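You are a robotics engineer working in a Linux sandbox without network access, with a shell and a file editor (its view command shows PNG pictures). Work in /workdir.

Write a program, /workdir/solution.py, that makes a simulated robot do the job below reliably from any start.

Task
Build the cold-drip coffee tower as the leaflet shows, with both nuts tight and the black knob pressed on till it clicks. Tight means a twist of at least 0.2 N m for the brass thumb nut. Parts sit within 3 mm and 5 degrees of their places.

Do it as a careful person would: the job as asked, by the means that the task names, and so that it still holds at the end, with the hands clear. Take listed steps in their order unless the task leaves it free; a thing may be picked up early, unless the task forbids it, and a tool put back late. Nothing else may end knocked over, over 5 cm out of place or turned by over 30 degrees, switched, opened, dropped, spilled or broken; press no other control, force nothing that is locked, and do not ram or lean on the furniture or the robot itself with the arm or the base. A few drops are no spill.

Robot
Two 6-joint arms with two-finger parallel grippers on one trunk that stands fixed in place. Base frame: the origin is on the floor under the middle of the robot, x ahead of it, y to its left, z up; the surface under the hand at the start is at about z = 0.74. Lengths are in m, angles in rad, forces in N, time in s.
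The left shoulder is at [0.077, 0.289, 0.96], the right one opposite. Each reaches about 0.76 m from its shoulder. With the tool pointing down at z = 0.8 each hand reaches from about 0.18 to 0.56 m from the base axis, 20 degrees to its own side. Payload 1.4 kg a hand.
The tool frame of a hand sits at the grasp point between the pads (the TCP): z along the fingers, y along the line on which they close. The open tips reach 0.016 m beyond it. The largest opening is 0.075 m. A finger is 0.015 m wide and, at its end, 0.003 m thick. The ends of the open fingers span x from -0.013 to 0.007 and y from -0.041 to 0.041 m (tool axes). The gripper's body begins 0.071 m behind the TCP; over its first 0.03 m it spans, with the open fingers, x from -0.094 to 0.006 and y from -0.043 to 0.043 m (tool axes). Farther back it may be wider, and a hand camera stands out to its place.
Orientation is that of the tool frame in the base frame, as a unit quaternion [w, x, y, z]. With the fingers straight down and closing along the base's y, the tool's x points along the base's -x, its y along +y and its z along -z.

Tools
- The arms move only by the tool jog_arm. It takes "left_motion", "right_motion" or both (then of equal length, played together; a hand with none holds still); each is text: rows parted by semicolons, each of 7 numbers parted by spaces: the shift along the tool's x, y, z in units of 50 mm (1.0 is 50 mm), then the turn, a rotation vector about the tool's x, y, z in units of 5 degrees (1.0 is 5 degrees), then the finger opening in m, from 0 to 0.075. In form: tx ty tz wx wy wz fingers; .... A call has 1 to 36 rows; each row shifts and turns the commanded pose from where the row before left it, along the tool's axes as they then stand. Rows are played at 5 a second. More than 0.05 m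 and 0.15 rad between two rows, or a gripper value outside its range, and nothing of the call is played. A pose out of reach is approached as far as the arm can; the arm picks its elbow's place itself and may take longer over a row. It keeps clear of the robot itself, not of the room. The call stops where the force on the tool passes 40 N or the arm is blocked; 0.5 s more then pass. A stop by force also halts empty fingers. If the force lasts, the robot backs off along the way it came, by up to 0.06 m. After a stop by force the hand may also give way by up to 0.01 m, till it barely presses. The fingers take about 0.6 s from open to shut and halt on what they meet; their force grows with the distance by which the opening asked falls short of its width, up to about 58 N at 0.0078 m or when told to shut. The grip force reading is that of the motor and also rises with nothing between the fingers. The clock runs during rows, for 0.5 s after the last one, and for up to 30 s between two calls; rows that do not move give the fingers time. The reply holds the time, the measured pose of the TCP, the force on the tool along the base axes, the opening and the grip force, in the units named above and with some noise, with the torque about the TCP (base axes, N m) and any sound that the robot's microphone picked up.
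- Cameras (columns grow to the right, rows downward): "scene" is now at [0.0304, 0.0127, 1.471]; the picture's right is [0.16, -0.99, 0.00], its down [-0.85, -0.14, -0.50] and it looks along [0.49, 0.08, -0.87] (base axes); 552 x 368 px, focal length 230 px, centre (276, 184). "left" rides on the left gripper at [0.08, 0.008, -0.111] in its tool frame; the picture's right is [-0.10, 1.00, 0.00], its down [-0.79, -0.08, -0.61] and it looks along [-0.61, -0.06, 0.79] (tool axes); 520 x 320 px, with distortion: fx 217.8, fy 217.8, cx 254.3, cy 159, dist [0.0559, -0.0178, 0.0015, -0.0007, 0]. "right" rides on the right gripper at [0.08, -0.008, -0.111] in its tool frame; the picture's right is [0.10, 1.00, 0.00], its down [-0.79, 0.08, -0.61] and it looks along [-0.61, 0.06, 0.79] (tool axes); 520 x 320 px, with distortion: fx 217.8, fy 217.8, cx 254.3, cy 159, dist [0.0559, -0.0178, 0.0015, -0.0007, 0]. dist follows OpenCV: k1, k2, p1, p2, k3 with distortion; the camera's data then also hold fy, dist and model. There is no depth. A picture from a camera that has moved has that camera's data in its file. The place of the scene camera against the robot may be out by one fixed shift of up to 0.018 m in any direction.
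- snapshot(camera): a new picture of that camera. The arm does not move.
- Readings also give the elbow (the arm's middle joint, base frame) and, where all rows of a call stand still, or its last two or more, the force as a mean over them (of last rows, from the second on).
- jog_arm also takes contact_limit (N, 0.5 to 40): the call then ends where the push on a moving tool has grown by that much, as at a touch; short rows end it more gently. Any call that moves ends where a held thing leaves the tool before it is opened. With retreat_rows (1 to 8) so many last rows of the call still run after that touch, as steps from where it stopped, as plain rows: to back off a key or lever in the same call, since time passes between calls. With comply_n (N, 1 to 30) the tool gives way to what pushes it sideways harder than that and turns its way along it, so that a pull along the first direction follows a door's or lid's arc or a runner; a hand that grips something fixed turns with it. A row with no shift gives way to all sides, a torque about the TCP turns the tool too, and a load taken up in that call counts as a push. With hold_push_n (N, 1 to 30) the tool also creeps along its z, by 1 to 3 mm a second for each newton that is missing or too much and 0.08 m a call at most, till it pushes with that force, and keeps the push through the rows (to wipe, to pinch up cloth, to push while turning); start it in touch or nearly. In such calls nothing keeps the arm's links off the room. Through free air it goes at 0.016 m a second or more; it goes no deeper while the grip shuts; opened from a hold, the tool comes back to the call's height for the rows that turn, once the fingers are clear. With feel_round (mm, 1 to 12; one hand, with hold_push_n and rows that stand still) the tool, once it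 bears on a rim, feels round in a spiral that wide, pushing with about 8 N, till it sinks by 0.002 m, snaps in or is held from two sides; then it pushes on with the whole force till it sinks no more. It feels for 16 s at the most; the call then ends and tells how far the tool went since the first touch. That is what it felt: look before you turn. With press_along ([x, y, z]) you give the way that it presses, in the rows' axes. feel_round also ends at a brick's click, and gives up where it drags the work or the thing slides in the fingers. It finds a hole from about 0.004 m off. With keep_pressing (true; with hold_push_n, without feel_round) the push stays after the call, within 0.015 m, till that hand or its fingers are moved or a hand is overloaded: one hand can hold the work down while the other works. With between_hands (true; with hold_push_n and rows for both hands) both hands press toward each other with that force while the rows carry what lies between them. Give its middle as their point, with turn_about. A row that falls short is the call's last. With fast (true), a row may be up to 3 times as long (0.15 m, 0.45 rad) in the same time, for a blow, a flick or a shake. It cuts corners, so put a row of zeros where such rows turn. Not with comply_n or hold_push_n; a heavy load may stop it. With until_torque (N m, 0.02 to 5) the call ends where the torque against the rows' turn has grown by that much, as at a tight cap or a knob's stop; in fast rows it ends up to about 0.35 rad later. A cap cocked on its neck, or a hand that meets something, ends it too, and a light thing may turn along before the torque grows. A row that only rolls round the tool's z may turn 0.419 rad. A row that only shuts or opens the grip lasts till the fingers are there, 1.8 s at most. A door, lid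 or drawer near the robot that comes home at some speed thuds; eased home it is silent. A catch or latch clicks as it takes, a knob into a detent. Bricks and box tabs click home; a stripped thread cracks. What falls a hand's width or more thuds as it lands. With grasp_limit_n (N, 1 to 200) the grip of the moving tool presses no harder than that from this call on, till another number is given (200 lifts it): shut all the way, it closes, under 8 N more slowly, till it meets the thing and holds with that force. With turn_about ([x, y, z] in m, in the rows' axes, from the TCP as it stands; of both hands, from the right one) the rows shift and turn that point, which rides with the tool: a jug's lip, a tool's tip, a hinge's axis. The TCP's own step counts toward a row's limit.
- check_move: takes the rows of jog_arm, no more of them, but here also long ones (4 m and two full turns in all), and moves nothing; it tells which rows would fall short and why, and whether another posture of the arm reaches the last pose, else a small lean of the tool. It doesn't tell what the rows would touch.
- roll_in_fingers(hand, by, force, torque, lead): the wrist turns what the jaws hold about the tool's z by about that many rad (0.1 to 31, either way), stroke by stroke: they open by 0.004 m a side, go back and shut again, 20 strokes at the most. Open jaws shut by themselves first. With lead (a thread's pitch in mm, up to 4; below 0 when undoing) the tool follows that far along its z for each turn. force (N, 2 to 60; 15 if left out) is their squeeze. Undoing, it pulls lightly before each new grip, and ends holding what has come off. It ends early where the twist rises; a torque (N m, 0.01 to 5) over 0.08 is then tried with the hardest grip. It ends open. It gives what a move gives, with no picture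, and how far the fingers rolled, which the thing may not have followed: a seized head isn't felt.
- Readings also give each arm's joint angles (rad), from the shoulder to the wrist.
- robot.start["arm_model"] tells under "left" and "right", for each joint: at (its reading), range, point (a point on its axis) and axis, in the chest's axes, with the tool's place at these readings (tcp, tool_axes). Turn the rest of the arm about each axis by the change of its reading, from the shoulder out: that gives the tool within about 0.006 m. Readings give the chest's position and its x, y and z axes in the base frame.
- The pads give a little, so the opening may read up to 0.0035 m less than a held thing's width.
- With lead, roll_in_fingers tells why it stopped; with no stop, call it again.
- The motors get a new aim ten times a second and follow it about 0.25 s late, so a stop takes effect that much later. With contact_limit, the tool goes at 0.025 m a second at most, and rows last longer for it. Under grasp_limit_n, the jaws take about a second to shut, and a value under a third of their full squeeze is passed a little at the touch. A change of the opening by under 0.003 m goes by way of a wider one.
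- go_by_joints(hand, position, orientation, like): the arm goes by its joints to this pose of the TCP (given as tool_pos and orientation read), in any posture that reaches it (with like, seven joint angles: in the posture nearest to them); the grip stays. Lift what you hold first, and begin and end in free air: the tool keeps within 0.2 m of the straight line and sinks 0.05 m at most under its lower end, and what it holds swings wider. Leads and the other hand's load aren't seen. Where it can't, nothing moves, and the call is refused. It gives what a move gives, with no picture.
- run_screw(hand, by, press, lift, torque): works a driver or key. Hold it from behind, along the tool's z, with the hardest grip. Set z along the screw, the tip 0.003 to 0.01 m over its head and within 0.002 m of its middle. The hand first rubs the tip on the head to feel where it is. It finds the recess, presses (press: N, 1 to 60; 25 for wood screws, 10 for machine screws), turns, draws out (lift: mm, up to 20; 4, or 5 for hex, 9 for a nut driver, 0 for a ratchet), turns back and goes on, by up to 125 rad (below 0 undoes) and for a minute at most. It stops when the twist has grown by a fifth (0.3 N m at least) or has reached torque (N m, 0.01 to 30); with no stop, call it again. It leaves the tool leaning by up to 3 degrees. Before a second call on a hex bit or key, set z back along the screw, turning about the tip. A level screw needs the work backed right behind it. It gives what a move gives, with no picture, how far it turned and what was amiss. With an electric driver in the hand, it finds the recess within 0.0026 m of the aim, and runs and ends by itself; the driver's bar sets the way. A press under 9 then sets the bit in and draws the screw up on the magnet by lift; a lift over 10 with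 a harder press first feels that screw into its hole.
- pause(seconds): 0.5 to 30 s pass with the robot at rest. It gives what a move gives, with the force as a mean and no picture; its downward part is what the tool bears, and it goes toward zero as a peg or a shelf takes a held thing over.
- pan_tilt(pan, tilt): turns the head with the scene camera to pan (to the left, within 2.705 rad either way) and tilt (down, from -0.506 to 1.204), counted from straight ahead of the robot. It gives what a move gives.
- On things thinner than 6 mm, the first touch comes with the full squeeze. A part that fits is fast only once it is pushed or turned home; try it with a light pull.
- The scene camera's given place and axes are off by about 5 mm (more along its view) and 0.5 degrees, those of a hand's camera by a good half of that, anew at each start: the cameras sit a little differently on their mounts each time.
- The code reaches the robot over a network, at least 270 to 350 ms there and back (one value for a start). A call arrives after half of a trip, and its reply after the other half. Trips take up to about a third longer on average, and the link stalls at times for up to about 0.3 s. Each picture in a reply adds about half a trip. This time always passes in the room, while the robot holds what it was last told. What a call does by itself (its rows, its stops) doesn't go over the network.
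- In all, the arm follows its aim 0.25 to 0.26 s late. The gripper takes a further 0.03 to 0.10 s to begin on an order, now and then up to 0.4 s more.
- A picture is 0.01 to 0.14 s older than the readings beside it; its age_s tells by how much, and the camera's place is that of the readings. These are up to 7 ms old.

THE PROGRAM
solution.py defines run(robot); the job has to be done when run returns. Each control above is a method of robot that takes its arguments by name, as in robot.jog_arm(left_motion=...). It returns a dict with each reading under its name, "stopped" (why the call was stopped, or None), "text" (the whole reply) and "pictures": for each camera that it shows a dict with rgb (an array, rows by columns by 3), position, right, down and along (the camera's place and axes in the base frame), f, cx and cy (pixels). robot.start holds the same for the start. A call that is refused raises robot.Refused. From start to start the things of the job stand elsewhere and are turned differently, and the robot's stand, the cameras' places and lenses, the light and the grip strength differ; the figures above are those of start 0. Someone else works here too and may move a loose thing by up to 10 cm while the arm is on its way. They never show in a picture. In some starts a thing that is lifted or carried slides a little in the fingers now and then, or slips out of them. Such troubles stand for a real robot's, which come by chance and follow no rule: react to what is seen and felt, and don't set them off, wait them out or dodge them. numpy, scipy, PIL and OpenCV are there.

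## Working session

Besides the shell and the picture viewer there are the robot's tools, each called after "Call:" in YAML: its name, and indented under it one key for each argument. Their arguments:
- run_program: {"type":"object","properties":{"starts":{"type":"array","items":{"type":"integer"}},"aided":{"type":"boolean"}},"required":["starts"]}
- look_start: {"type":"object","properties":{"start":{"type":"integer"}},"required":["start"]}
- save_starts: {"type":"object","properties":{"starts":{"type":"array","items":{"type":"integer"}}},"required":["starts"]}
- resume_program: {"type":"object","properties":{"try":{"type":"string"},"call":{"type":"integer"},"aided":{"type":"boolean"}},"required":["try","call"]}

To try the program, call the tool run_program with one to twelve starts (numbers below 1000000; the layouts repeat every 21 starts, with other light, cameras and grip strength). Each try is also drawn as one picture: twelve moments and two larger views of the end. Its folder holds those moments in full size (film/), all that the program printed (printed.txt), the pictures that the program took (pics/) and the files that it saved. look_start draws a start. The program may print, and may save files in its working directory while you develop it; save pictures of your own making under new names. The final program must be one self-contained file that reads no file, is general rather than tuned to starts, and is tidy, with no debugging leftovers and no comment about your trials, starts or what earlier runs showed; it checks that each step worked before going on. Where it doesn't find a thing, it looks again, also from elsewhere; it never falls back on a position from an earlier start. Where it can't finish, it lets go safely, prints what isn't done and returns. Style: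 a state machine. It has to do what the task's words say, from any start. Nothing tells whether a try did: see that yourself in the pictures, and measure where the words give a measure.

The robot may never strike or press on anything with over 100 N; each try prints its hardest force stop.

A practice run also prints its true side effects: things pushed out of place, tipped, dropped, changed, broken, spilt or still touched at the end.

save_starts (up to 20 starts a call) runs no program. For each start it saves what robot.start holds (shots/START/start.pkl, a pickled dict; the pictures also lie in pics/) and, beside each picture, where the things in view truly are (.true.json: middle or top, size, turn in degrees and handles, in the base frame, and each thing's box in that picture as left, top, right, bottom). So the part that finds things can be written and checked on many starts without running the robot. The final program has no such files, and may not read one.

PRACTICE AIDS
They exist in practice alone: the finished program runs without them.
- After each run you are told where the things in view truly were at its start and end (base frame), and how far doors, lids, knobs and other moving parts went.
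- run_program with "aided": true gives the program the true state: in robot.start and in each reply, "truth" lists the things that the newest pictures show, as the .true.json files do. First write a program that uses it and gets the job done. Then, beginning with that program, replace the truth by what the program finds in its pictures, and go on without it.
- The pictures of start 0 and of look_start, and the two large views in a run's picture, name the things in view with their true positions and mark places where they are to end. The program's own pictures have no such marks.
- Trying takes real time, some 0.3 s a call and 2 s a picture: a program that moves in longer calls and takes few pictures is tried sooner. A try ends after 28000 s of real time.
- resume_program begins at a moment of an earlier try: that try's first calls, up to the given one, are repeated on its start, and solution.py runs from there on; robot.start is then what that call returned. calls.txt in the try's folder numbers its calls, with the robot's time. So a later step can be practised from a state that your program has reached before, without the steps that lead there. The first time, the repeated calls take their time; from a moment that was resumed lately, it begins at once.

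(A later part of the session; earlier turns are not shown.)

```bash
cd /workdir; ls; wc -l src/*.py dev/*.py; cat src/a_math.py src/b_shapes.py src/c_parts.py
```

```text
dev
pics
runs
shots
solution.py
src
start0
tmp
   197 src/a_math.py
   196 src/b_shapes.py
    86 src/c_parts.py
   118 src/d_view.py
   350 src/e_world.py
   203 src/f_find.py
   176 src/g_room.py
   131 src/h_arm.py
   166 src/i_plan.py
   239 src/j_build.py
  1862 dev/S.py
    12 dev/an1.py
    34 dev/an2.py
    14 dev/an3.py
    23 dev/an4.py
    18 dev/an5.py
    12 dev/an6.py
    52 dev/ba.py
    84 dev/ba2.py
     9 dev/build.py
    18 dev/col.py
    12 dev/crop.py
     5 dev/data.py
    17 dev/e1.py
    25 dev/e2.py
    36 dev/e3.py
    25 dev/e4.py
    26 dev/e5.py
    60 dev/fing.py
   161 dev/geo.py
    79 dev/harness.py
    55 dev/kin.py
    29 dev/leaf.py
    28 dev/ov0.py
    29 dev/shapes0.py
    23 dev/show.py
    43 dev/shp.py
    37 dev/shp2.py
    11 dev/t1.py
    31 dev/t2.py
    46 dev/t3.py
    14 dev/t4.py
    16 dev/t5.py
    12 dev/top.py
    26 dev/tri.py
    50 dev/viz.py
     1 dev/x.py
    34 dev/xlib.py
  4931 total
"""Builds the cold-drip coffee tower.

One Kalman filter holds the arms' calibration and the pose of every part; it is fed by fitting the parts'
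outlines to the pictures. A planner picks hand and grasp for each part, and a state machine takes the parts
through grasp, carry, seat and check in the leaflet's order. Lengths are in m, except in the shape tables (mm).
"""
import os

os.environ.setdefault("OPENBLAS_NUM_THREADS", "1")

import cv2
import numpy as np
from scipy.sparse.csgraph import dijkstra
from scipy.spatial import ConvexHull
from scipy.spatial.transform import Rotation

cv2.setNumThreads(1)

MM = 1e-3
DEG = np.pi / 180
TABLE_Z = 0.74
UP = np.array([0.0, 0.0, 1.0])
SIDE = {"left": 1, "right": -1}
OTHER = {"left": "right", "right": "left"}


class Trouble(Exception):
    """A step did not work as meant."""


# ---------------------------------------------------------------- frames

def norm(v):
    return np.linalg.norm(v, axis=-1)


def unit(v):
    return v / np.maximum(norm(v), 1e-12)[..., None]


def rot(vector):
    return Rotation.from_rotvec(vector).as_matrix()


def rotvec(R):
    return Rotation.from_matrix(R).as_rotvec()


def turn(axis, angle):
    """Rotation matrices about a coordinate axis (0, 1, 2) for one angle or many."""
    c, s = np.cos(angle), np.sin(angle)
    i, j = (axis + 1) % 3, (axis + 2) % 3
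    R = np.zeros(np.shape(angle) + (3, 3))
    R[..., axis, axis] = 1
    R[..., i, i] = R[..., j, j] = c
    R[..., j, i], R[..., i, j] = s, -s
    return R


def wrap(angle, period=2 * np.pi):
    return (angle + period / 2) % period - period / 2


class Pose:
    """A rigid frame, or a stack of them."""

    def __init__(self, p=(0, 0, 0), R=np.eye(3)):
        self.p, self.R = np.array(p, float), np.array(R, float)
        if self.p.shape[:-1] != self.R.shape[:-2]:
            self.p, self.R = self.p + 0 * self.R[..., 0], self.R + 0 * self.p[..., None]

    def __matmul__(self, other):
        return Pose(self.p + (self.R @ other.p[..., None])[..., 0], self.R @ other.R)

    def __getitem__(self, i):
        return Pose(self.p[i], self.R[i])

    def inverse(self):
        Rt = np.swapaxes(self.R, -1, -2)
        return Pose(-(Rt @ self.p[..., None])[..., 0], Rt)

    def outward(self, X):
        return X @ np.swapaxes(self.R, -1, -2) + self.p[..., None, :]

    def inward(self, X):
        return (X - self.p) @ self.R

    def shifted(self, by):
        return Pose(self.p + by, self.R)

    @property
    def yaw(self):
        return np.arctan2(self.R[..., 1, 0], self.R[..., 0, 0])

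    @property
    def tilt(self):
        return np.arccos(np.clip(self.R[..., 2, 2], -1, 1))


def stack(poses):
    return Pose([pose.p for pose in poses], [pose.R for pose in poses])


def blend(a, b, shares):
    """Poses on the straight way from a to b."""
    shares = np.asarray(shares)[:, None]
    return Pose(a.p + shares * (b.p - a.p), rot(shares * rotvec(b.R @ a.R.T)) @ a.R)


def join(stacks):
    return Pose(np.concatenate([poses.p for poses in stacks]), np.concatenate([poses.R for poses in stacks]))


def way(a, b):
    """Distance between poses, with a turn counted as the way of a point 0.2 m out."""
    cosine = ((a.R * b.R).sum((-1, -2)) - 1) / 2
    return np.hypot(norm(a.p - b.p), 0.2 * np.arccos(np.clip(cosine, -1, 1)))


def standing(x, y, yaw=0.0):
    return Pose((x, y, TABLE_Z), turn(2, yaw))


def aim(yaw, pitch):
    """Tool axes with a level closing line and the fingers leaning by pitch from straight down toward yaw."""
    return turn(2, yaw) @ turn(1, -np.asarray(pitch)) @ np.diag([-1.0, 1.0, -1.0])


# ---------------------------------------------------------------- kinematics

Q_LOW = np.array([-2.583, -1.536, 0.035, -1.536, 0.035, -2.059])
Q_HIGH = np.array([3.019, 2.059, 3.054, 1.536, 3.107, 2.059])
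FLANGE = np.array([[0.0, 0, 1], [0, 1, 0], [-1, 0, 0]])
UPPER_ARM, FOREARM, FOREARM_BEND, WRIST = 0.264, np.hypot(0.245, 0.06), np.arctan2(0.06, 0.245), 0.074
TCP_AHEAD, TCP_ASIDE = 0.1663, 0.044


def shoulder(hand):
    return np.array([0.06, 0.3 * SIDE[hand], 0.96])


def chain(hand, q):
    """The tool's pose, and a point on each joint's axis with its direction."""
    q, s = np.asarray(q), SIDE[hand]
    R1 = turn(2, -s * q[..., 0])
    R2 = R1 @ turn(1, q[..., 1])
    R3 = R2 @ turn(1, q[..., 2] - np.pi / 2)
    R4 = R3 @ turn(1, q[..., 3])
    R5 = R4 @ turn(2, s * (q[..., 4] - np.pi / 2))
    R6 = R5 @ turn(0, -s * q[..., 5])
    steps = [0 * R1[..., 0] + shoulder(hand), 0.02 * R1[..., 0], UPPER_ARM * R2[..., 2],
             R3 @ [0.245, 0, 0.06], WRIST * R4[..., 0], 0 * R1[..., 0]]
    points = np.cumsum(np.stack(steps, -2), -2)
    axes = np.stack([-s * R1[..., 2], R1[..., 1], R1[..., 1], R1[..., 1], s * R4[..., 2], -s * R5[..., 0]], -2)
    return Pose(points[..., 5, :] + R6 @ [TCP_AHEAD, 0, -TCP_ASIDE], R6 @ FLANGE), points, axes


def forward(hand, q):
    return chain(hand, q)[0]


def inverse(hand, tool):
    """Joint angles with the elbow up; NaN where the pose is out of reach."""
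    s = SIDE[hand]
    w = tool.p - TCP_AHEAD * tool.R[..., 2] - TCP_ASIDE * tool.R[..., 0] - shoulder(hand)
    yaw = np.arctan2(w[..., 1], w[..., 0])
    M = turn(2, -yaw) @ tool.R @ FLANGE.T
    swing, dip = np.arcsin(np.clip(M[..., 1, 0], -1, 1)), np.arctan2(-M[..., 2, 0], M[..., 0, 0])
    roll = np.arctan2(-M[..., 1, 2], M[..., 1, 1])
    r, z = np.hypot(w[..., 0], w[..., 1]) - 0.02 - WRIST * np.cos(dip), w[..., 2] + WRIST * np.sin(dip)
    span = np.hypot(r, z)
    cosine = (UPPER_ARM ** 2 + span ** 2 - FOREARM ** 2) / (2 * UPPER_ARM * span)
    lean = np.arctan2(r, z) - np.arccos(np.where(abs(cosine) <= 1, cosine, np.nan))
    fore = np.arctan2(UPPER_ARM * np.cos(lean) - z, r - UPPER_ARM * np.sin(lean)) + FOREARM_BEND
    return np.stack([-s * yaw, lean, fore - lean + np.pi / 2, dip - fore, np.pi / 2 + s * swing, -s * roll], -1)


def joint_room(q):
    """How far the joints are from their stops, and the elbow from stretched; negative when out of reach."""
    room = np.minimum(q - Q_LOW, Q_HIGH - q).min(-1)
    room = np.minimum(room, q[..., 2] - FOREARM_BEND - 0.25)
    return np.where(np.isnan(room), -1.0, room)


def jacobian(hand, q, point):
    """Shift of a point that rides with the tool, and the tool's turn, for each joint."""
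    _, points, axes = chain(hand, q)
    return np.vstack([np.cross(axes, point - points).T, axes.T])


def gravity_torque(hand, q):
    tool, points, axes = chain(hand, q)
    centres = np.concatenate([(points[..., 1:4, :] + points[..., 2:5, :]) / 2, points[..., 4:5, :],
                              tool.outward(np.array([[-0.04, 0, -0.1]]))], -2)
    weights = 9.81 * np.array([1.3, 1.0, 0.45, 0.4, 0.7]) * (np.arange(1, 6) >= np.arange(6)[:, None])
    moments = np.cross(weights @ centres - weights.sum(1)[:, None] * points, -UP)
    return (moments * axes).sum(-1)


# ---------------------------------------------------------------- shapes
# A piece tells its outline from a viewpoint (edges), what it covers (hides) and how far points are from it.

NO_EDGES = (np.zeros((0, 3)),) * 3


def line_samples(a, b, step):
    count = int(np.clip(norm(b - a) / step, 1, 40))
    return a + (np.arange(count)[:, None] + 0.5) / count * (b - a)


class Turned:
    """A solid of revolution from rows (r, z, mark), anticlockwise in the r-z plane.

    Mark 1 is a crease that shows, 0 shows in outline only, -1 is not used for fitting.
    """

    def __init__(self, rows, at=(0, 0), solid=True):
        rows = np.array(rows, float)
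        self.at, self.v, self.mark, self.solid = np.array([*at, 0.0]) * MM, rows[:, :2] * MM, rows[:, 2], solid
        run = np.diff(self.v, axis=0)
        self.normal = unit(np.c_[run[:, 1], -run[:, 0]])
        self.low, self.high, self.radius = self.v[:, 1].min(), self.v[:, 1].max(), self.v[:, 0].max()
        self.centre = self.at + UP * (self.low + self.high) / 2
        self.bound = np.hypot(self.radius, (self.high - self.low) / 2)
        self.field = None

    def edges(self, eye, step):
        """Points on the outline with their tangents and outward normals."""
        e = eye - self.at
        rings = np.nonzero((self.mark >= 0) & (self.v[:, 0] > 0))[0]
        counts = np.clip(2 * np.pi * self.v[rings, 0] / step, 8, 72).astype(int)
        j = np.repeat(rings, counts)
        angle = np.concatenate([np.arange(n) * 2 * np.pi / n for n in counts]) + j
        u = np.c_[np.cos(angle), np.sin(angle), 0 * angle]
        r, z = self.v[j].T
        sight = np.c_[u @ e - r, e[2] - z]
        before, after = self.normal[np.maximum(j - 1, 0)], self.normal[np.minimum(j, len(self.normal) - 1)]
        first, second = (sight * before).sum(1) > 0, (sight * after).sum(1) > 0
        keep = np.where(self.mark[j] > 0, first | second, first ^ second)
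        mean = unit(before + after)
        out = [((u * r[:, None] + UP * z[:, None])[keep], np.cross(UP, u)[keep],
                (u * mean[:, :1] + UP * mean[:, 1:])[keep])]
        for k in np.nonzero((self.normal[:, 0] > 0.2) & (self.mark[:-1] >= 0) & (self.mark[1:] >= 0))[0]:
            (r0, z0), (r1, z1), (nr, nz) = self.v[k], self.v[k + 1], self.normal[k]
            cosine = (r0 - nz * (e[2] - z0) / nr) / max(np.hypot(e[0], e[1]), 1e-6)
            for sign in (1, -1) if abs(cosine) < 1 else ():
                angle = np.arctan2(e[1], e[0]) + sign * np.arccos(cosine)
                u = np.array([np.cos(angle), np.sin(angle), 0])
                a, b = u * r0 + UP * z0, u * r1 + UP * z1
                X = line_samples(a, b, step)
                out.append((X, 0 * X + unit(b - a), 0 * X + u * nr + UP * nz))
        X, tangent, normal = (np.concatenate(column) for column in zip(*out))
        return X + self.at, tangent, normal

    def hides(self, X, eye):
        P, D = (X - self.at)[:, None, :], (eye - X)[:, None, :]
        r0, z0 = self.v[:-1].T
        dr, dz = np.diff(self.v, axis=0).T
        rise = np.where(abs(D[..., 2]) < 1e-7, 1e-7, D[..., 2])
        t0, t1 = (z0 - P[..., 2]) / rise, np.where(abs(dz) < 1e-6, 1e-6, dz) / rise
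        ax, ay, bx, by = P[..., 0] + t0 * D[..., 0], P[..., 1] + t0 * D[..., 1], t1 * D[..., 0], t1 * D[..., 1]
        a, b, c = bx * bx + by * by - dr * dr, ax * bx + ay * by - r0 * dr, ax * ax + ay * ay - r0 * r0
        square = b * b - a * c
        root, a = np.sqrt(np.maximum(square, 0)), np.where(abs(a) < 1e-18, 1e-18, a)
        hit = np.zeros(square.shape, bool)
        for s in ((root - b) / a, (-root - b) / a):
            t = t0 + s * t1
            hit |= (square > 0) & (s >= 0) & (s <= 1) & (t > 0) & (t < 1)
        return hit.any(1)

    def distance(self, X):
        cell, rim = 0.5 * MM, 0.004
        if self.field is None:
            outline = np.vstack([self.v, self.v[:1]]) if self.v[0, 0] > 0 else np.vstack([self.v, self.v[::-1] * [-1, 1]])
            outline = outline.astype(np.float32) / cell
            self.field = cell * np.array([[-cv2.pointPolygonTest(outline, (r, z), True)
                                           for z in np.arange(self.low - rim, self.high + rim + cell, cell) / cell]
                                          for r in np.arange(0, self.radius + rim + cell, cell) / cell])
        r, z = np.hypot(X[..., 0] - self.at[0], X[..., 1] - self.at[1]), X[..., 2]
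        rc, zc = np.minimum(r, self.radius + rim), np.clip(z, self.low - rim, self.high + rim)
        near = self.field[(rc / cell + 0.5).astype(int), ((zc - self.low + rim) / cell + 0.5).astype(int)]
        return np.maximum(near, np.where((r > rc) | (z != zc), np.hypot(
            np.maximum(r - self.radius, 0), np.maximum(np.maximum(z - self.high, self.low - z), 0)), -1))

    def skin(self, step):
        out = []
        for a, b in zip(self.v[:-1], self.v[1:]):
            for r, z in [a, *line_samples(a, b, step)]:
                angle = np.linspace(0, 2 * np.pi, int(2 * np.pi * r / step) + 3, endpoint=False)
                out.append(np.c_[r * np.cos(angle), r * np.sin(angle), 0 * angle + z])
        return np.vstack(out) + self.at


class Block:
    """The convex hull of some corners; lines lists the pairs of corners whose edge is fitted."""

    solid = True

    def __init__(self, corners, lines=(), holes=()):
        self.v, self.lines, self.holes = np.array(corners, float) * MM, lines, np.array(holes, float) * MM
        self.hull = ConvexHull(self.v)
        self.planes = self.hull.equations[np.unique(self.hull.equations.round(6), axis=0, return_index=True)[1]]
        self.centre = (self.v.min(0) + self.v.max(0)) / 2
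        self.bound = norm(self.v - self.centre).max()
        self.touching = abs(self.v @ self.planes[:, :3].T + self.planes[:, 3]) < 1e-6

    def edges(self, eye, step):
        out = [NO_EDGES]
        facing = self.planes @ [*eye, 1] > 0
        for i, j in self.lines:
            faces = self.touching[i] & self.touching[j]
            if (facing & faces).any():
                X = line_samples(self.v[i], self.v[j], step)
                out.append((X, 0 * X + unit(self.v[j] - self.v[i]), 0 * X + unit(self.planes[faces, :3].sum(0))))
        return tuple(np.concatenate(column) for column in zip(*out))

    def hides(self, X, eye):
        a, b = X @ self.planes[:, :3].T + self.planes[:, 3], self.planes @ [*eye, 1]
        t = a / np.where(abs(a - b) < 1e-12, 1e-12, a - b)
        enter, leave = np.where((a > 0) & (b <= 0), t, 0).max(1), np.where((a <= 0) & (b > 0), t, 1).min(1)
        return ~((a > 0) & (b > 0)).any(1) & (enter < leave)

    def distance(self, X):
        gap = (X @ self.planes[:, :3].T + self.planes[:, 3]).max(-1)
        for x, r in self.holes:
            gap = np.maximum(gap, r - np.hypot(X[..., 0] - x, X[..., 1]))
        return gap

    def skin(self, step):
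        """Points on the surface, closest together along the edges."""
        out = [self.v]
        for i, j in zip(*np.nonzero(np.triu(self.touching.astype(int) @ self.touching.T >= 2, 1))):
            out.append(line_samples(self.v[i], self.v[j], step / 2))
        for a, b, c in self.v[self.hull.simplices]:
            n = int(max(norm(b - a), norm(c - a), norm(c - b)) / step) + 1
            s, t = np.nonzero(np.add.outer(np.arange(n), np.arange(n)) < n)
            out.append(a + np.outer(s + 0.3, b - a) / n + np.outer(t + 0.3, c - a) / n)
        X = np.vstack(out)
        edge_count = len(X) - sum(len(face) for face in out[-len(self.hull.simplices):])
        thinned = np.unique(np.round(X[edge_count:] / step), axis=0, return_index=True)[1]
        return np.vstack([X[:edge_count], X[edge_count:][thinned]])


class Wires:
    """Straight edges that are fitted and cover nothing."""

    solid = False

    def __init__(self, ends):
        self.v = np.array(ends, float).reshape(-1, 2, 3) * MM

    def edges(self, eye, step):
        runs = [(line_samples(a, b, step), unit(b - a)) for a, b in self.v]
        X = np.vstack([run for run, _ in runs])
        return X, np.vstack([0 * run + along for run, along in runs]), 0 * X


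class Limb:
    """A capsule between two points, in m."""

    solid = True

    def __init__(self, a, b, radius):
        self.a, self.run, self.radius = a, b - a, radius
        self.centre, self.bound = (a + b) / 2, norm(b - a) / 2 + radius

    def edges(self, eye, step):
        return NO_EDGES

    def hides(self, X, eye):
        ray = (eye - X)[:, None, :]
        beads = line_samples(self.a, self.a + self.run, self.radius / 2)[None] - X[:, None, :]
        t = np.clip((beads * ray).sum(2) / (ray * ray).sum(2), 0, 1)
        return (norm(beads - t[..., None] * ray) < self.radius).any(1)

    def distance(self, X):
        t = np.clip((X - self.a) @ self.run / (self.run @ self.run), 0, 1)
        return norm(X - self.a - t[..., None] * self.run) - self.radius

    def beads(self):
        return np.vstack([self.a, line_samples(self.a, self.a + self.run, self.radius / 2), self.a + self.run])


def slab(length, width, low, high, at=(0, 0), fitted="top foot corners", holes=()):
    corners = [(at[0] + x * length / 2, at[1] + y * width / 2, z)
               for z in (low, high) for x, y in ((-1, -1), (1, -1), (1, 1), (-1, 1))]
    lines = {"foot": [(i, (i + 1) % 4) for i in range(4)], "top": [(i + 4, (i + 1) % 4 + 4) for i in range(4)],
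             "corners": [(i, i + 4) for i in range(4)]}
    return Block(corners, [line for name in fitted.split() for line in lines[name]], holes)


def bore(radius, low, high, at=(0, 0)):
    return Turned([(radius + 1, high, -1), (radius, high, 1), (radius, low, -1)], at, solid=False)


# ---------------------------------------------------------------- the parts and the robot's own body

ROD_X, ROD_TOP, BASE_TOP = 60, 234, 18
PEGS = [(-24, -24), (24, -24), (-24, 24), (24, 24)]
SOCKET, SOCKET_TOP, RACK_TOP = (60.7, 0), 38, 8

SHAPES = {
    "base": [slab(158.5, 92.5, 7, 17.7, fitted="top"), slab(160, 92.5, 7, 16, fitted="foot"),
             slab(163, 95, 1.5, 5, fitted="foot"), Turned([(34.5, 18, 1), (34.5, 23, 1), (31, 23, 1), (31, 18, 1)]),
             *[Turned([(0, 18, -1), (4, 18, 0), (4, 231, 0), (2.5, ROD_TOP, 0), (0, ROD_TOP, -1)], (x, 0))
               for x in (-ROD_X, ROD_X)]],
    "cork": [Turned([(0, 0, -1), (29.8, 0, 0), (29.8, 9.2, 1), (0, 10, -1)])],
    "carafe": [Turned([(0, 0, -1), (29, 1, 1), (29, 57.5, 1), (26.5, 57.5, 0), (26.5, 4, -1), (0, 4, -1)])],
    "funnel": [Turned([(8, 0, -1), (24, 0, -1), (24, 6, -1), (28.7, 6, 1), (29, 14.5, 1), (25, 15, -1), (7.7, 3.3, 1),
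                       (8, 0, -1)])],
    "pillar": [Turned([(4.6, 0, -1), (8.8, 0, 1), (8.8, 89.5, 1), (4.6, 89.8, 1), (4.6, 0, -1)])],
    "shelf": [slab(152, 58.4, 0, 9.8, holes=[(0, 19.2), (-ROD_X, 4.5), (ROD_X, 4.5)]), bore(19.2, 0, 9.8),
              bore(4.5, 0, 9.8, (-ROD_X, 0)), bore(4.5, 0, 9.8, (ROD_X, 0))],
    "collar": [Turned([(16, 0, -1), (18.5, 0, -1), (18.5, 7.8, -1), (24.8, 7.8, 1), (24.8, 15.7, 1), (16.6, 16, 1),
                       (16, 0, -1)])],
    "amber": [Turned([(0, 0, -1), (12, 0, 1), (12, 16, -1), (26, 17.5, 1), (26, 65.5, 1), (23.7, 65.5, 0),
                      (23.7, 20, -1), (0, 20, -1)])],
    "filter": [Turned([(0, 0, -1), (21.4, 0, 0), (21.4, 5, 1), (3, 5, -1), (3, 31, -1), (5.8, 31, 0), (6, 42.5, 1),
                       (0, 43, -1)])],
    "dish": [Turned([(8, 0, -1), (21, 0, -1), (21, 5.3, -1), (25.7, 5.3, 1), (26, 13.5, 1), (22, 14, -1), (8.7, 2.7, 1),
                     (8, 0, -1)])],
    "flask": [Turned([(0, 0, -1), (12, 0, 1), (12, 16, -1), (29, 17, 1), (29, 77.5, 1), (26.8, 77.5, 0),
                      (26.8, 20, -1), (0, 20, -1)])],
    "lid": [Turned([(6, 0, -1), (24, 0, -1), (24, 5.2, -1), (29, 5.2, 0), (29, 11.8, 1), (6.2, 12.1, 1), (6, 0, -1)])],
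    "nut": [Turned([(4, 0, -1), (13, 1.5, 0), (13, 12.3, 1), (3.9, 12.5, 1), (4, 0, -1)])],
    "knob": [Turned([(0, 0, -1), (8.4, 0, 1), (9.5, 6.3, 0), (11.7, 13.2, 0), (11.6, 22.8, 0), (8.6, 26.8, 0),
                     (4, 27.8, 0), (0, 28, -1)])],
    "needle": [Turned([(0, -25, -1), (2.5, -25, -1), (2.5, 0, -1), (7, 0, 0), (7, 4.5, 1), (3, 4.5, 0), (3, 54.5, 0),
                       (5.6, 54.5, 0), (5.6, 66, 1), (3.2, 66, 0), (3.2, 78, 0), (1.8, 80, 0), (0, 80, -1)])],
    "rack": [slab(114.5, 84.5, 1, 7.5, (16.2, 0)),
             Turned([(0, RACK_TOP, -1), (8.5, RACK_TOP, 0), (8.5, SOCKET_TOP, 0), (0, SOCKET_TOP, -1)], SOCKET)],
    "leaflet": [Block([(x, y, z) for x in (-210.5, 210.5) for y, z in ((3, 0), (0, 4), (148, 260), (152, 0))],
                      [(1, 5), (1, 2), (5, 6), (2, 6)])],
}


def finger_section(z, far, near, thickness):
    return [(x, y, z) for x in (far, near) for y in (0, thickness)]


def mirrored(corners, side):
    return np.array(corners, float) * [1, side, 1]


FINGER_SECTIONS = [finger_section(16, -4, 7.5, 2.5), finger_section(0, -18, 8, 4), finger_section(-16, -28, 8.3, 6.5),
                   finger_section(-40, -48, 8.4, 16.5), finger_section(-51, -86, 8.5, 22),
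                   finger_section(-67, -88, 8.5, 23)]
SLIDERS = {"slider": [(x, y, z) for x in (-2, 10) for y in (-35, 23) for z in (-66, -76)],
           "plain": [(x, y, z) for x in (-98, -86) for y in (-35, 23) for z in (-66, -76)]}
FINGER_WIRES = {
    "plain": [(-39.2, 0, -32.7), (-18.2, 0, -1.4), (-13.2, 0, 4.6), (-6.7, 0, 12.1), (8.5, 21.7, -53.3),
              (8.4, 7.3, -18.8), (8.1, 5.0, -9.6), (8.0, 2.5, 5.5), (7.1, 22.0, -64.7), (-4.4, 19.1, -66.7)],
    "slider": [(-33.7, 0, -27.6), (-17.8, 0, 0.4), (-14.0, 0, 4.9), (-7.5, 0, 12.4), (8.3, 22.5, -53.9),
               (8.4, 7.7, -19.0), (8.1, 5.5, -9.8), (8.0, 2.8, 5.2), (6.6, 23.0, -55.5), (6.0, 23.5, -67.4),
               (9.7, -28.9, -66.4), (9.9, -12.9, -66.6), (8.3, -34.7, -75.3), (5.1, -35.0, -71.1)],
}
PALM = Block([(x, y, z) for x in (-94, 7) for y in (-43, 43) for z in (-71, -101)])
MOTOR = Limb(np.array([-0.044, 0, -0.125]), np.array([-0.044, 0, -0.175]), 0.042)
PLATE = Block([(x, y, z) for x in (-110, 155) for y in (-425, 425) for z in (780, 850)])
TRUNK = [PLATE, Limb(np.array([-0.01, 0, 0.85]), np.array([-0.01, 0, 1.4]), 0.04),
         *[Limb(shoulder(hand) - 0.1 * UP, shoulder(hand), 0.055) for hand in SIDE]]


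def finger_pieces(side, kind):
    blocks = [a + b for a, b in zip(FINGER_SECTIONS, FINGER_SECTIONS[1:])] + [SLIDERS[kind]]
    return [Block(mirrored(corners, side)) for corners in blocks] + [Wires(mirrored(FINGER_WIRES[kind], side))]


def hand_pieces(hand):
    lens = np.array([0.08, 0.008 * SIDE[hand], -0.111])
    back = lens + [0.007, 0, -0.009]
    return [PALM, MOTOR, Limb(back - [0, 0.001, 0], back + [0, 0.001, 0], 0.024),
            Limb(back, np.array([0, 0, -0.12]), 0.01)]


def arm_limbs(points):
    """Capsules around the upper arm, the forearm and the wrist, from the points on the joints' axes."""
    return [(points[..., 1, :], points[..., 2, :], 0.05), (points[..., 2, :], points[..., 3, :], 0.055),
            (points[..., 3, :], points[..., 4, :], 0.045)]
```

```bash
cd /workdir; cat src/d_view.py src/e_world.py
```

```text
# ---------------------------------------------------------------- pictures

EDGE_BINS = 8


def hidden(X, eye, occluders):
    """Which points lie behind the occluders, a list of (owner, piece, pose)."""
    out = np.zeros(len(X), bool)
    sight, far = unit(X - eye), norm(X - eye)
    for _, piece, pose in occluders:
        centre = pose.p + pose.R @ piece.centre - eye
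        ahead = sight @ centre
        near = ~out & (centre @ centre - ahead ** 2 < piece.bound ** 2) & (abs(ahead - far / 2) < far / 2 + piece.bound)
        if near.any():
            out[near] = piece.hides(pose.inward(X[near]), pose.inward(eye))
    return out


class View:
    """One picture with its lens, its gradients, and the camera's pose as best known."""

    def __init__(self, camera, picture):
        self.camera, self.rgb = camera, picture["rgb"]
        self.focal, self.centre = picture["f"], np.array([picture["cx"], picture["cy"]]) - 0.5
        self.dist = np.array(picture.get("dist", np.zeros(5)))
        axes = np.array([picture["right"], picture["down"], picture["along"]]).T
        self.given = self.pose = Pose(picture["position"], Rotation.from_matrix(axes).as_matrix())
        self.height, self.width = self.rgb.shape[:2]
        image = self.rgb.astype(np.float32) @ np.float32([[0.4, 0.6, 0.3], [0.6, -0.6, 0.3], [0.2, 0, -0.6]])
        image = cv2.GaussianBlur(image, (0, 0), 0.6)
        self.gx, self.gy = cv2.Scharr(image, -1, 1, 0, scale=1 / 32), cv2.Scharr(image, -1, 0, 1, scale=1 / 32)
        self.faint = 1.2 + 2 * np.percentile(norm(self.gx[::3, ::3]), 35)
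        self.maps = {}
        self.occluders, self.posture = [], None

    def project(self, X):
        Y = self.pose.inward(X)
        depth = np.maximum(Y[..., 2], 1e-3)
        x, y = Y[..., 0] / depth, Y[..., 1] / depth
        r2 = np.minimum(x * x + y * y, 3)
        k1, k2, p1, p2, _ = self.dist
        s = 1 + k1 * r2 + k2 * r2 * r2
        return np.stack([x * s + 2 * p1 * x * y + p2 * (r2 + 2 * x * x),
                         y * s + 2 * p2 * x * y + p1 * (r2 + 2 * y * y)], -1) * self.focal + self.centre

    def pixel_jacobian(self, X):
        Y = self.pose.inward(X)
        J = np.zeros((len(X), 2, 3))
        J[:, 0, 0] = J[:, 1, 1] = self.focal / Y[:, 2]
        J[:, :, 2] = -self.focal * Y[:, :2] / Y[:, 2:] ** 2
        return J @ self.pose.R.T

    def shows(self, X, rim=3):
        uv = self.project(X)
        return ((uv > rim) & (uv < [self.width - 1 - rim, self.height - 1 - rim])).all(-1) & (
            self.pose.inward(X)[..., 2] > 0.025)

    def normals(self, X, tangent):
        along = unit(self.project(X + tangent * 1e-4) - self.project(X))
        return np.stack([-along[..., 1], along[..., 0]], -1)

    def pixels(self, uv):
        """Row and column of the nearest pixel inside the picture."""
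        return (np.clip(uv[..., 1] + 0.5, 0, self.height - 1).astype(np.intp),
                np.clip(uv[..., 0] + 0.5, 0, self.width - 1).astype(np.intp))

    def nearest_edge(self, uv, normal, reach):
        """Offset along each normal to the likeliest edge within about reach pixels, and how clear that edge is."""
        steps = np.arange(-int(5 * reach) - 3, int(5 * reach) + 4) * 0.5
        line = uv[:, None] + steps[:, None] * normal[:, None]
        aside = np.c_[-normal[:, 1], normal[:, 0]][:, None]
        spots = np.vstack([line - aside, line, line + aside]).astype(np.float32)
        gx, gy = (cv2.remap(g, spots, None, cv2.INTER_CUBIC, borderMode=cv2.BORDER_REPLICATE)
                  .reshape(3, len(uv), -1, 3).mean(0) for g in (self.gx, self.gy))
        nx, ny = normal[:, 0, None, None], normal[:, 1, None, None]
        across, along = norm(gx * nx + gy * ny), norm(gy * nx - gx * ny)
        middle = across[:, 2:-2]
        peak = (middle >= across[:, 1:-3]) & (middle > across[:, 3:-1]) & (along[:, 2:-2] < 0.5 * middle + 0.5)
        clear = middle ** 2 / (middle ** 2 + self.faint ** 2)
        score = peak * clear * middle ** 0.3 * np.exp(-0.5 * (steps[2:-2] / reach) ** 2)
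        i, j = np.arange(len(uv)), score.argmax(1)
        a, b, c = across[i, j + 1], across[i, j + 2], across[i, j + 3]
        found = score[i, j] > 0
        offset = steps[j + 2] + 0.25 * (a - c) / np.minimum(a - 2 * b + c, -1e-6)
        return np.where(found, offset, 0), np.where(found, clear[i, j], 0)

    def edge_map(self, blur):
        """For each edge direction, about 1 on an edge and below 0 amid clutter."""
        if not self.maps:
            xx, yy, xy = (np.einsum("ijk,ijk->ij", a, b) for a, b in ((self.gx, self.gx), (self.gy, self.gy),
                                                                      (self.gx, self.gy)))
            power = np.sqrt((xx - yy) ** 2 + 4 * xy ** 2)
            angle, size = np.arctan2(2 * xy, xx - yy) / 2, np.sqrt(power)
            dx, dy = (np.int16(16 * size * f(angle)) for f in (np.cos, np.sin))
            rows, columns = np.nonzero(cv2.Canny(dx, dy, 8 * self.faint, 8 * self.faint, L2gradient=True))
            clear = power[rows, columns] / (power[rows, columns] + 2 * self.faint ** 2)
            off = wrap(angle[rows, columns] - np.arange(EDGE_BINS)[:, None] * np.pi / EDGE_BINS, np.pi)
            self.maps[0] = np.zeros((EDGE_BINS, self.height, self.width), np.float32)
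            self.maps[0][:, rows, columns] = clear * np.exp(-0.5 * (off / 0.3) ** 2)
        if blur not in self.maps:
            near = [np.minimum(cv2.GaussianBlur(layer, (0, 0), blur) * 2.5 * blur, 1) for layer in self.maps[0]]
            self.maps[blur] = np.array([layer - cv2.blur(layer, (int(6 * blur) + 9,) * 2) for layer in near])
        return self.maps[blur]

    def edge_support(self, uv, normal, blur):
        bins = np.round(np.arctan2(normal[..., 1], normal[..., 0]) / np.pi * EDGE_BINS).astype(int) % EDGE_BINS
        return self.edge_map(blur)[(bins, *self.pixels(uv))]

    def hidden(self, X, skip=()):
        return hidden(X, self.pose.p, [entry for entry in self.occluders if entry[0] not in skip])

    def outline(self, pieces, pose, spacing=3.0):
        """The pieces' outline in their own frame, with points about spacing pixels apart."""
        eye = pose.inward(self.pose.p)
        step = spacing * max(norm(eye), 0.08) / self.focal
        return tuple(np.concatenate(column) for column in zip(*(piece.edges(eye, step) for piece in pieces)))


# ---------------------------------------------------------------- the estimate of robot and parts

ORIGIN = np.array([0.4, 0.1, 0.85])
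Q_MIDDLE = np.array([0.3, 0.2, 1.9, 0.7, 1.57, 0.0])
LOCAL_ERROR = 1.0e-3
ARM_SPREAD = np.concatenate([
    [0.035] * 6,                                # zero of each joint
    [0.005] * 6,                                # sag for each N m of load
    [0.006] * 6,                                # scale of each joint
    [0.002, 0.001, 0.001, 0.001, 0.002, 0.002],  # play
    [LOCAL_ERROR] * 6,                          # what is left, alike in nearby postures
    [0.004] * 3, [0.008, 0.008, 0.001],         # the arm's foot
    [0.0025] * 3, [0.004] * 3])                 # the camera's mount
ARM_SIZE = len(ARM_SPREAD)
LOCAL, FOOT, MOUNT = slice(24, 30), slice(30, 36), slice(36, 42)
SCENE_SPREAD = [0.012] * 3 + [0.008] * 3
BODY_SLOTS = 24


def spread(flat, height, tilt, yaw):
    return np.array([flat, flat, height, tilt, tilt, yaw])


def twist_map(R, point):
    """Turns a shift and a turn about point, both along the axes R, into a twist about ORIGIN."""
    return np.block([[R, np.cross(point - ORIGIN, R.T).T], [np.zeros((3, 3)), R]])


class Body:
    """A part with its pose in the frame of its parent: the room (None), another body or a hand."""

    def __init__(self, kind, pieces, slot=None, parent=None, pose=Pose()):
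        self.kind, self.pieces, self.slot, self.parent, self.pose = kind, pieces, slot, parent, pose
        self.known, self.built, self.misses = slot is None, False, 0
        self.round = kind not in ("base", "shelf", "rack", "leaflet")


class Joints:
    """One arm's newest readings."""

    def __init__(self, hand):
        self.q, self.play, self.opening, self.mount = None, np.zeros(6), 0.075, None
        self.fingers = [Body("finger", finger_pieces(side, "slider" if side == SIDE[hand] else "plain"), parent=hand)
                        for side in (1, -1)]
        self.palm = Body("palm", hand_pieces(hand), parent=hand)

    def set_opening(self, opening):
        self.opening = opening
        for side, finger in zip((1, -1), self.fingers):
            finger.pose = Pose((0, side * opening / 2, 0))


class Sighting:
    """The visible outline of one body in one view."""

    def __init__(self, world, view, body):
        self.body, self.view = body, view
        pose = world.pose(body)
        X, tangent, normal = view.outline(body.pieces, pose)
        placed = pose.outward(X + 3e-4 * normal)
        keep = view.shows(placed)
        keep[keep] = ~view.hidden(placed[keep], world.seen_through(body, view))
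        self.X, self.tangent = X[keep], tangent[keep]
        self.share = keep.mean() if len(keep) else 0
        self.fit = 0.0

    def place(self, world):
        pose = world.pose(self.body)
        X = pose.outward(self.X)
        self.uv, self.normal = self.view.project(X), self.view.normals(X, self.tangent @ pose.R.T)
        J = self.view.pixel_jacobian(X)
        self.motion = np.concatenate([J, np.cross((X - ORIGIN)[:, None], J)], 2)
        return self

    def relate(self, world):
        """Adds how body and camera move against each other with each entry of the state."""
        self.relative = world.twist(self.body) - world.camera_twist(self.view)
        return self.place(world)

    def measure(self, reach):
        """Information on the twist between body and camera, less what a slightly wrong shape could explain."""
        offset, clear = self.view.nearest_edge(self.uv, self.normal, reach)
        self.fit = float(np.mean(np.minimum(1.5 * clear, 1) * np.exp(-0.5 * (offset / 0.8) ** 2)))
        weight = clear / (1 + (offset / (0.6 * reach)) ** 2) ** 2 / 0.5 ** 2
        rows = np.einsum("ni,nij->nj", self.normal, self.motion)
        outward = np.sign(((self.uv - self.uv.mean(0)) * self.normal).sum(1))
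        rows = np.c_[rows, 0.12 * self.normal, 0.2 * outward, 0.12 * MM * rows[:, :3]]
        A, b = rows.T @ (rows * weight[:, None]), rows.T @ (weight * offset)
        gain = A[:6, 6:] @ np.linalg.inv(A[6:, 6:] + np.eye(6))
        return A[:6, :6] - gain @ A[6:, :6], b[:6] - gain @ b[6:]


class World:
    """An iterated Kalman filter over both arms' errors, the cameras' mounts and the poses of the parts."""

    def __init__(self, start):
        self.rng = np.random.default_rng(0)
        self.offset = {"left": 0, "right": ARM_SIZE, "scene": 2 * ARM_SIZE}
        self.x = np.zeros(2 * ARM_SIZE + 6)
        self.P = np.diag(np.r_[ARM_SPREAD, ARM_SPREAD, SCENE_SPREAD, np.full(6 * BODY_SLOTS, 1e-6)] ** 2)
        self.bodies, self.table = [], None
        self.arms = {hand: Joints(hand) for hand in SIDE}
        self.read(start)
        for hand, arm in self.arms.items():
            arm.mount = forward(hand, arm.q).inverse() @ View(hand, start["pictures"][hand]).given

    # -- readings

    def read(self, reply):
        for hand, arm in self.arms.items():
            q = np.delete(reply[hand + "_joint angles"], 2)
            tool = forward(hand, q)
            J = jacobian(hand, q, tool.p)[:3]
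            miss = np.array(reply[hand + "_tool_pos"]) - tool.p
            self.move_joints(hand, q + J.T @ np.linalg.solve(J @ J.T + 0.01 * np.eye(3), miss))
            arm.set_opening(reply[hand + "_opening"])

    def move_joints(self, hand, q):
        arm = self.arms[hand]
        step = 0 * q if arm.q is None else q - arm.q
        arm.q, arm.play = q, np.clip(arm.play + step / 0.003, -1, 1)
        way = norm(step)
        self.fade(hand, np.exp(-way / 0.4 - min(way, 0.01) * 5))

    def fade(self, hand, keep):
        """Lets the arm's local error forget its past."""
        i = np.arange(ARM_SIZE)[LOCAL] + self.offset[hand]
        self.x[i] *= keep
        self.P[i] *= keep
        self.P[:, i] *= keep
        self.P[i, i] += (1 - keep ** 2) * LOCAL_ERROR ** 2

    # -- poses

    def errors(self, hand):
        return self.x[self.offset[hand]:self.offset[hand] + ARM_SIZE]

    def joint_terms(self, hand, q):
        return np.stack([1 + 0 * q, gravity_torque(hand, q), q - Q_MIDDLE, self.arms[hand].play + 0 * q, 1 + 0 * q], -2)

    def joint_error(self, hand, q):
        return (self.joint_terms(hand, q) * self.errors(hand)[:30].reshape(5, 6)).sum(-2)

    def foot(self, hand):
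        shift, R = self.errors(hand)[FOOT][:3], rot(self.errors(hand)[FOOT][3:])
        return Pose(shoulder(hand) + shift - R @ shoulder(hand), R)

    def tool(self, hand, q=None):
        """Where the tool truly is at these readings."""
        q = self.arms[hand].q if q is None else q
        return self.foot(hand) @ forward(hand, q + self.joint_error(hand, q))

    def readings_for(self, hand, tool):
        """The joint readings at which the tool is truly at this pose."""
        true = inverse(hand, self.foot(hand).inverse() @ tool)
        return true - self.joint_error(hand, true - self.errors(hand)[:6])

    def pose(self, frame):
        if frame is None:
            return Pose()
        return self.tool(frame) if isinstance(frame, str) else self.pose(frame.parent) @ frame.pose

    def twist(self, frame):
        """How the frame moves with each entry of the state."""
        if frame is None:
            return np.zeros((6, len(self.P)))
        if isinstance(frame, str):
            T, q, at = self.twist(None), self.arms[frame].q, self.offset[frame]
            T[:, at:at + 30] = np.hstack([jacobian(frame, q + self.joint_error(frame, q), ORIGIN) * term
                                          for term in self.joint_terms(frame, q)])
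            T[:, at + 30:at + 36] = twist_map(np.eye(3), shoulder(frame))
            return T
        T = self.twist(frame.parent)
        if frame.slot is not None:
            T[:, frame.slot:frame.slot + 6] = twist_map(self.pose(frame.parent).R, self.pose(frame).p)
        return T

    def camera_pose(self, camera, given=None):
        if camera == "scene":
            return Pose(given.p + self.x[-6:-3], rot(self.x[-3:]) @ given.R)
        return self.tool(camera) @ self.mount(camera)

    def mount(self, hand):
        error, nominal = self.errors(hand)[MOUNT], self.arms[hand].mount
        return Pose(nominal.p + error[:3], rot(error[3:]) @ nominal.R)

    def camera_twist(self, view):
        scene = view.camera == "scene"
        T, at = self.twist(None if scene else view.camera), self.offset[view.camera] + (0 if scene else MOUNT.start)
        T[:, at:at + 6] = twist_map(np.eye(3) if scene else self.tool(view.camera).R, view.pose.p)
        return T

    def doubt(self, body, other, point):
        """Standard deviations along the room's axes of a point on one frame against another frame."""
        rows = np.c_[np.eye(3), np.cross(np.eye(3), point - ORIGIN).T] @ (self.twist(body) - self.twist(other))
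        return np.sqrt(np.diag(rows @ self.P @ rows.T))

    # -- parts

    def add(self, kind):
        self.bodies.append(Body(kind, SHAPES[kind], len(self.x) + 6 * len(self.bodies)))
        return self.bodies[-1]

    def put(self, body, parent, pose, sigma):
        """Forgets where the body was and starts it anew."""
        body.parent, body.pose, body.known, body.misses = parent, pose, True, 0
        i = slice(body.slot, body.slot + 6)
        self.P[i] = self.P[:, i] = 0
        self.P[i, i] = np.diag(np.square(sigma))

    def loosen(self, body, sigma):
        """Allows for the body having moved by about sigma."""
        i = np.arange(body.slot, body.slot + 6)
        self.P[i, i] += np.square(sigma)

    def of_kind(self, kind):
        return [body for body in self.bodies if body.kind == kind]

    def present(self):
        return [body for body in self.bodies
                if body.known and (not isinstance(body.parent, Body) or body.parent.known)]

    def seen_through(self, body, view):
        """The bodies that do not cover this one."""
        if body.kind == "finger":
            return [*self.arms[view.camera].fingers, self.arms[view.camera].palm]
        return [other for other in self.bodies if (body.kind, other.kind) in (("filter", "amber"), ("needle", "flask"))]

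    def robot_pieces(self, hand):
        arm = self.arms[hand]
        points = self.foot(hand).outward(chain(hand, arm.q + self.joint_error(hand, arm.q))[1])
        out = [(hand, Limb(*limb), Pose()) for limb in arm_limbs(points)]
        return out + self.pieces(arm.fingers + [arm.palm])

    def pieces(self, bodies):
        poses = [self.pose(body) for body in bodies]
        return [(body, piece, pose) for body, pose in zip(bodies, poses) for piece in body.pieces if piece.solid]

    def stage(self, view):
        """Gives the view its camera's pose and all that can cover something in it."""
        view.pose = self.camera_pose(view.camera, view.given)
        view.occluders = [(None, PLATE, Pose())] + self.pieces(self.present())
        for hand in SIDE:
            pieces = self.robot_pieces(hand)
            view.occluders += pieces[3:-3] if hand == view.camera else pieces

    def restage(self, view):
        """The same for a view that was taken before the arms last moved."""
        now = self.posture()
        self.set_posture(view.posture)
        self.stage(view)
        self.set_posture(now)

    def posture(self):
        return {hand: (arm.q, arm.opening) for hand, arm in self.arms.items()}

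    def set_posture(self, posture):
        for hand, (q, opening) in posture.items():
            self.arms[hand].q = q
            self.arms[hand].set_opening(opening)

    def view(self, camera, picture):
        """A view of a new picture, whose camera data give the joints more finely than the readings do."""
        view = View(camera, picture)
        if camera in SIDE:
            self.move_joints(camera, inverse(camera, view.given @ self.arms[camera].mount.inverse()))
        view.posture = self.posture()
        return view

    # -- fitting a picture

    def nudge(self, step, view):
        self.x += step[:len(self.x)]
        for body in self.bodies:
            own = step[body.slot:body.slot + 6]
            body.pose = Pose(body.pose.p + own[:3], rot(own[3:]) @ body.pose.R)
        view.pose = self.camera_pose(view.camera, view.given)

    def sightings(self, view):
        self.stage(view)
        bodies = self.present() + self.bare_fingers(view.camera)
        found = [Sighting(self, view, body) for body in bodies if self.in_front(view, body)]
        return [sighting for sighting in found if len(sighting.X) >= 10]

    def bare_fingers(self, camera):
        """The fingers show where the camera sits on the hand, when they are well open and empty."""
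        bare = camera in SIDE and self.arms[camera].opening > 0.06 and all(b.parent != camera for b in self.bodies)
        return self.arms[camera].fingers if bare else []

    def in_front(self, view, body):
        x, y, z = view.pose.inward(self.pose(body).p)
        room = 0.25 if body.kind in ("base", "leaflet") else 0.12
        return z > -room / 2 and abs(x) < 1.3 * z + 1.5 * room and abs(y) < 0.9 * z + 1.5 * room

    def search(self, view, sightings, root):
        """Tries many states along the directions that blur these outlines most.

        root is a square root of the covariance. Returns the best step, and root without those directions.
        """
        for sighting in sightings:
            sighting.relate(self)
        count = sum(len(sighting.X) for sighting in sightings)
        every = count // 350 + 1
        motion = np.vstack([s.motion[::every].reshape(-1, 6) @ (s.relative @ root) for s in sightings])
        _, size, ways = np.linalg.svd(motion, full_matrices=False)
        size = size / np.sqrt(len(motion) / 2)
        if size[0] < 0.9:
            return np.zeros(len(root)), root
        ways = ways[:min(7, (size > 0.5).sum())]
        size, motion = size[:len(ways)], (motion @ ways.T).astype(np.float32)
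        uv, normal = (np.vstack([getattr(s, name)[::every] for s in sightings]) for name in ("uv", "normal"))
        best, width = np.zeros((1, len(ways))), np.ones(len(ways))
        for blur in (4.0, 2.0, 2.0, 1.0, 1.0)[0 if size[0] > 6 else 1 if size[0] > 2 else 3:]:
            tries = best[self.rng.integers(len(best), size=900)] + self.rng.normal(size=(900, len(ways))) * width
            tries = np.vstack([best, tries])
            moved = uv.astype(np.float32) + (tries.astype(np.float32) @ motion.T).reshape(len(tries), -1, 2)
            score = 60 * view.edge_support(moved, normal, blur).mean(1) - 0.5 * (tries ** 2).sum(1)
            best, width = tries[np.argsort(-score)[:12]], np.minimum(0.6 * width, 0.9 * blur / size)
        return root @ ways.T @ best[0], root - root @ ways.T @ ways

    def see(self, view):
        """Corrects the state by one picture, and notes on each body in sight how well its outline fits."""
        total, root = np.zeros(len(self.P)), np.linalg.cholesky(self.P + 1e-13 * np.eye(len(self.P)))
        sightings = self.sightings(view)
        groups = [[s for s in sightings if s.body.kind == "finger"],
                  [s for s in sightings if s.body.kind != "finger" and s.body.parent not in SIDE]]
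        for group in groups + [[s] for s in sorted(sightings, key=lambda s: -len(s.X)) if len(s.X) >= 20]:
            if group:
                step, root = self.search(view, group, root)
                self.nudge(step, view)
                total += step
        if total.any():
            sightings = self.sightings(view)
        for reach, least in ((1.6, 0), (1.2, 0), (1.0, 0.3), (1.0, 0.4)):
            A, b = np.zeros_like(self.P), np.zeros(len(self.P))
            for sighting in sightings:
                sighting.relate(self)
                information, pull = sighting.measure(reach)
                if sighting.fit >= least:
                    A += sighting.relative.T @ information @ sighting.relative
                    b += sighting.relative.T @ pull
            posterior = np.linalg.solve(np.eye(len(A)) + self.P @ A, self.P)
            step = posterior @ (b + A @ total) - total
            self.nudge(step, view)
            total += step
        self.P = (posterior + posterior.T) / 2
        self.stage(view)
        return {sighting.body: sighting for sighting in sightings}
```

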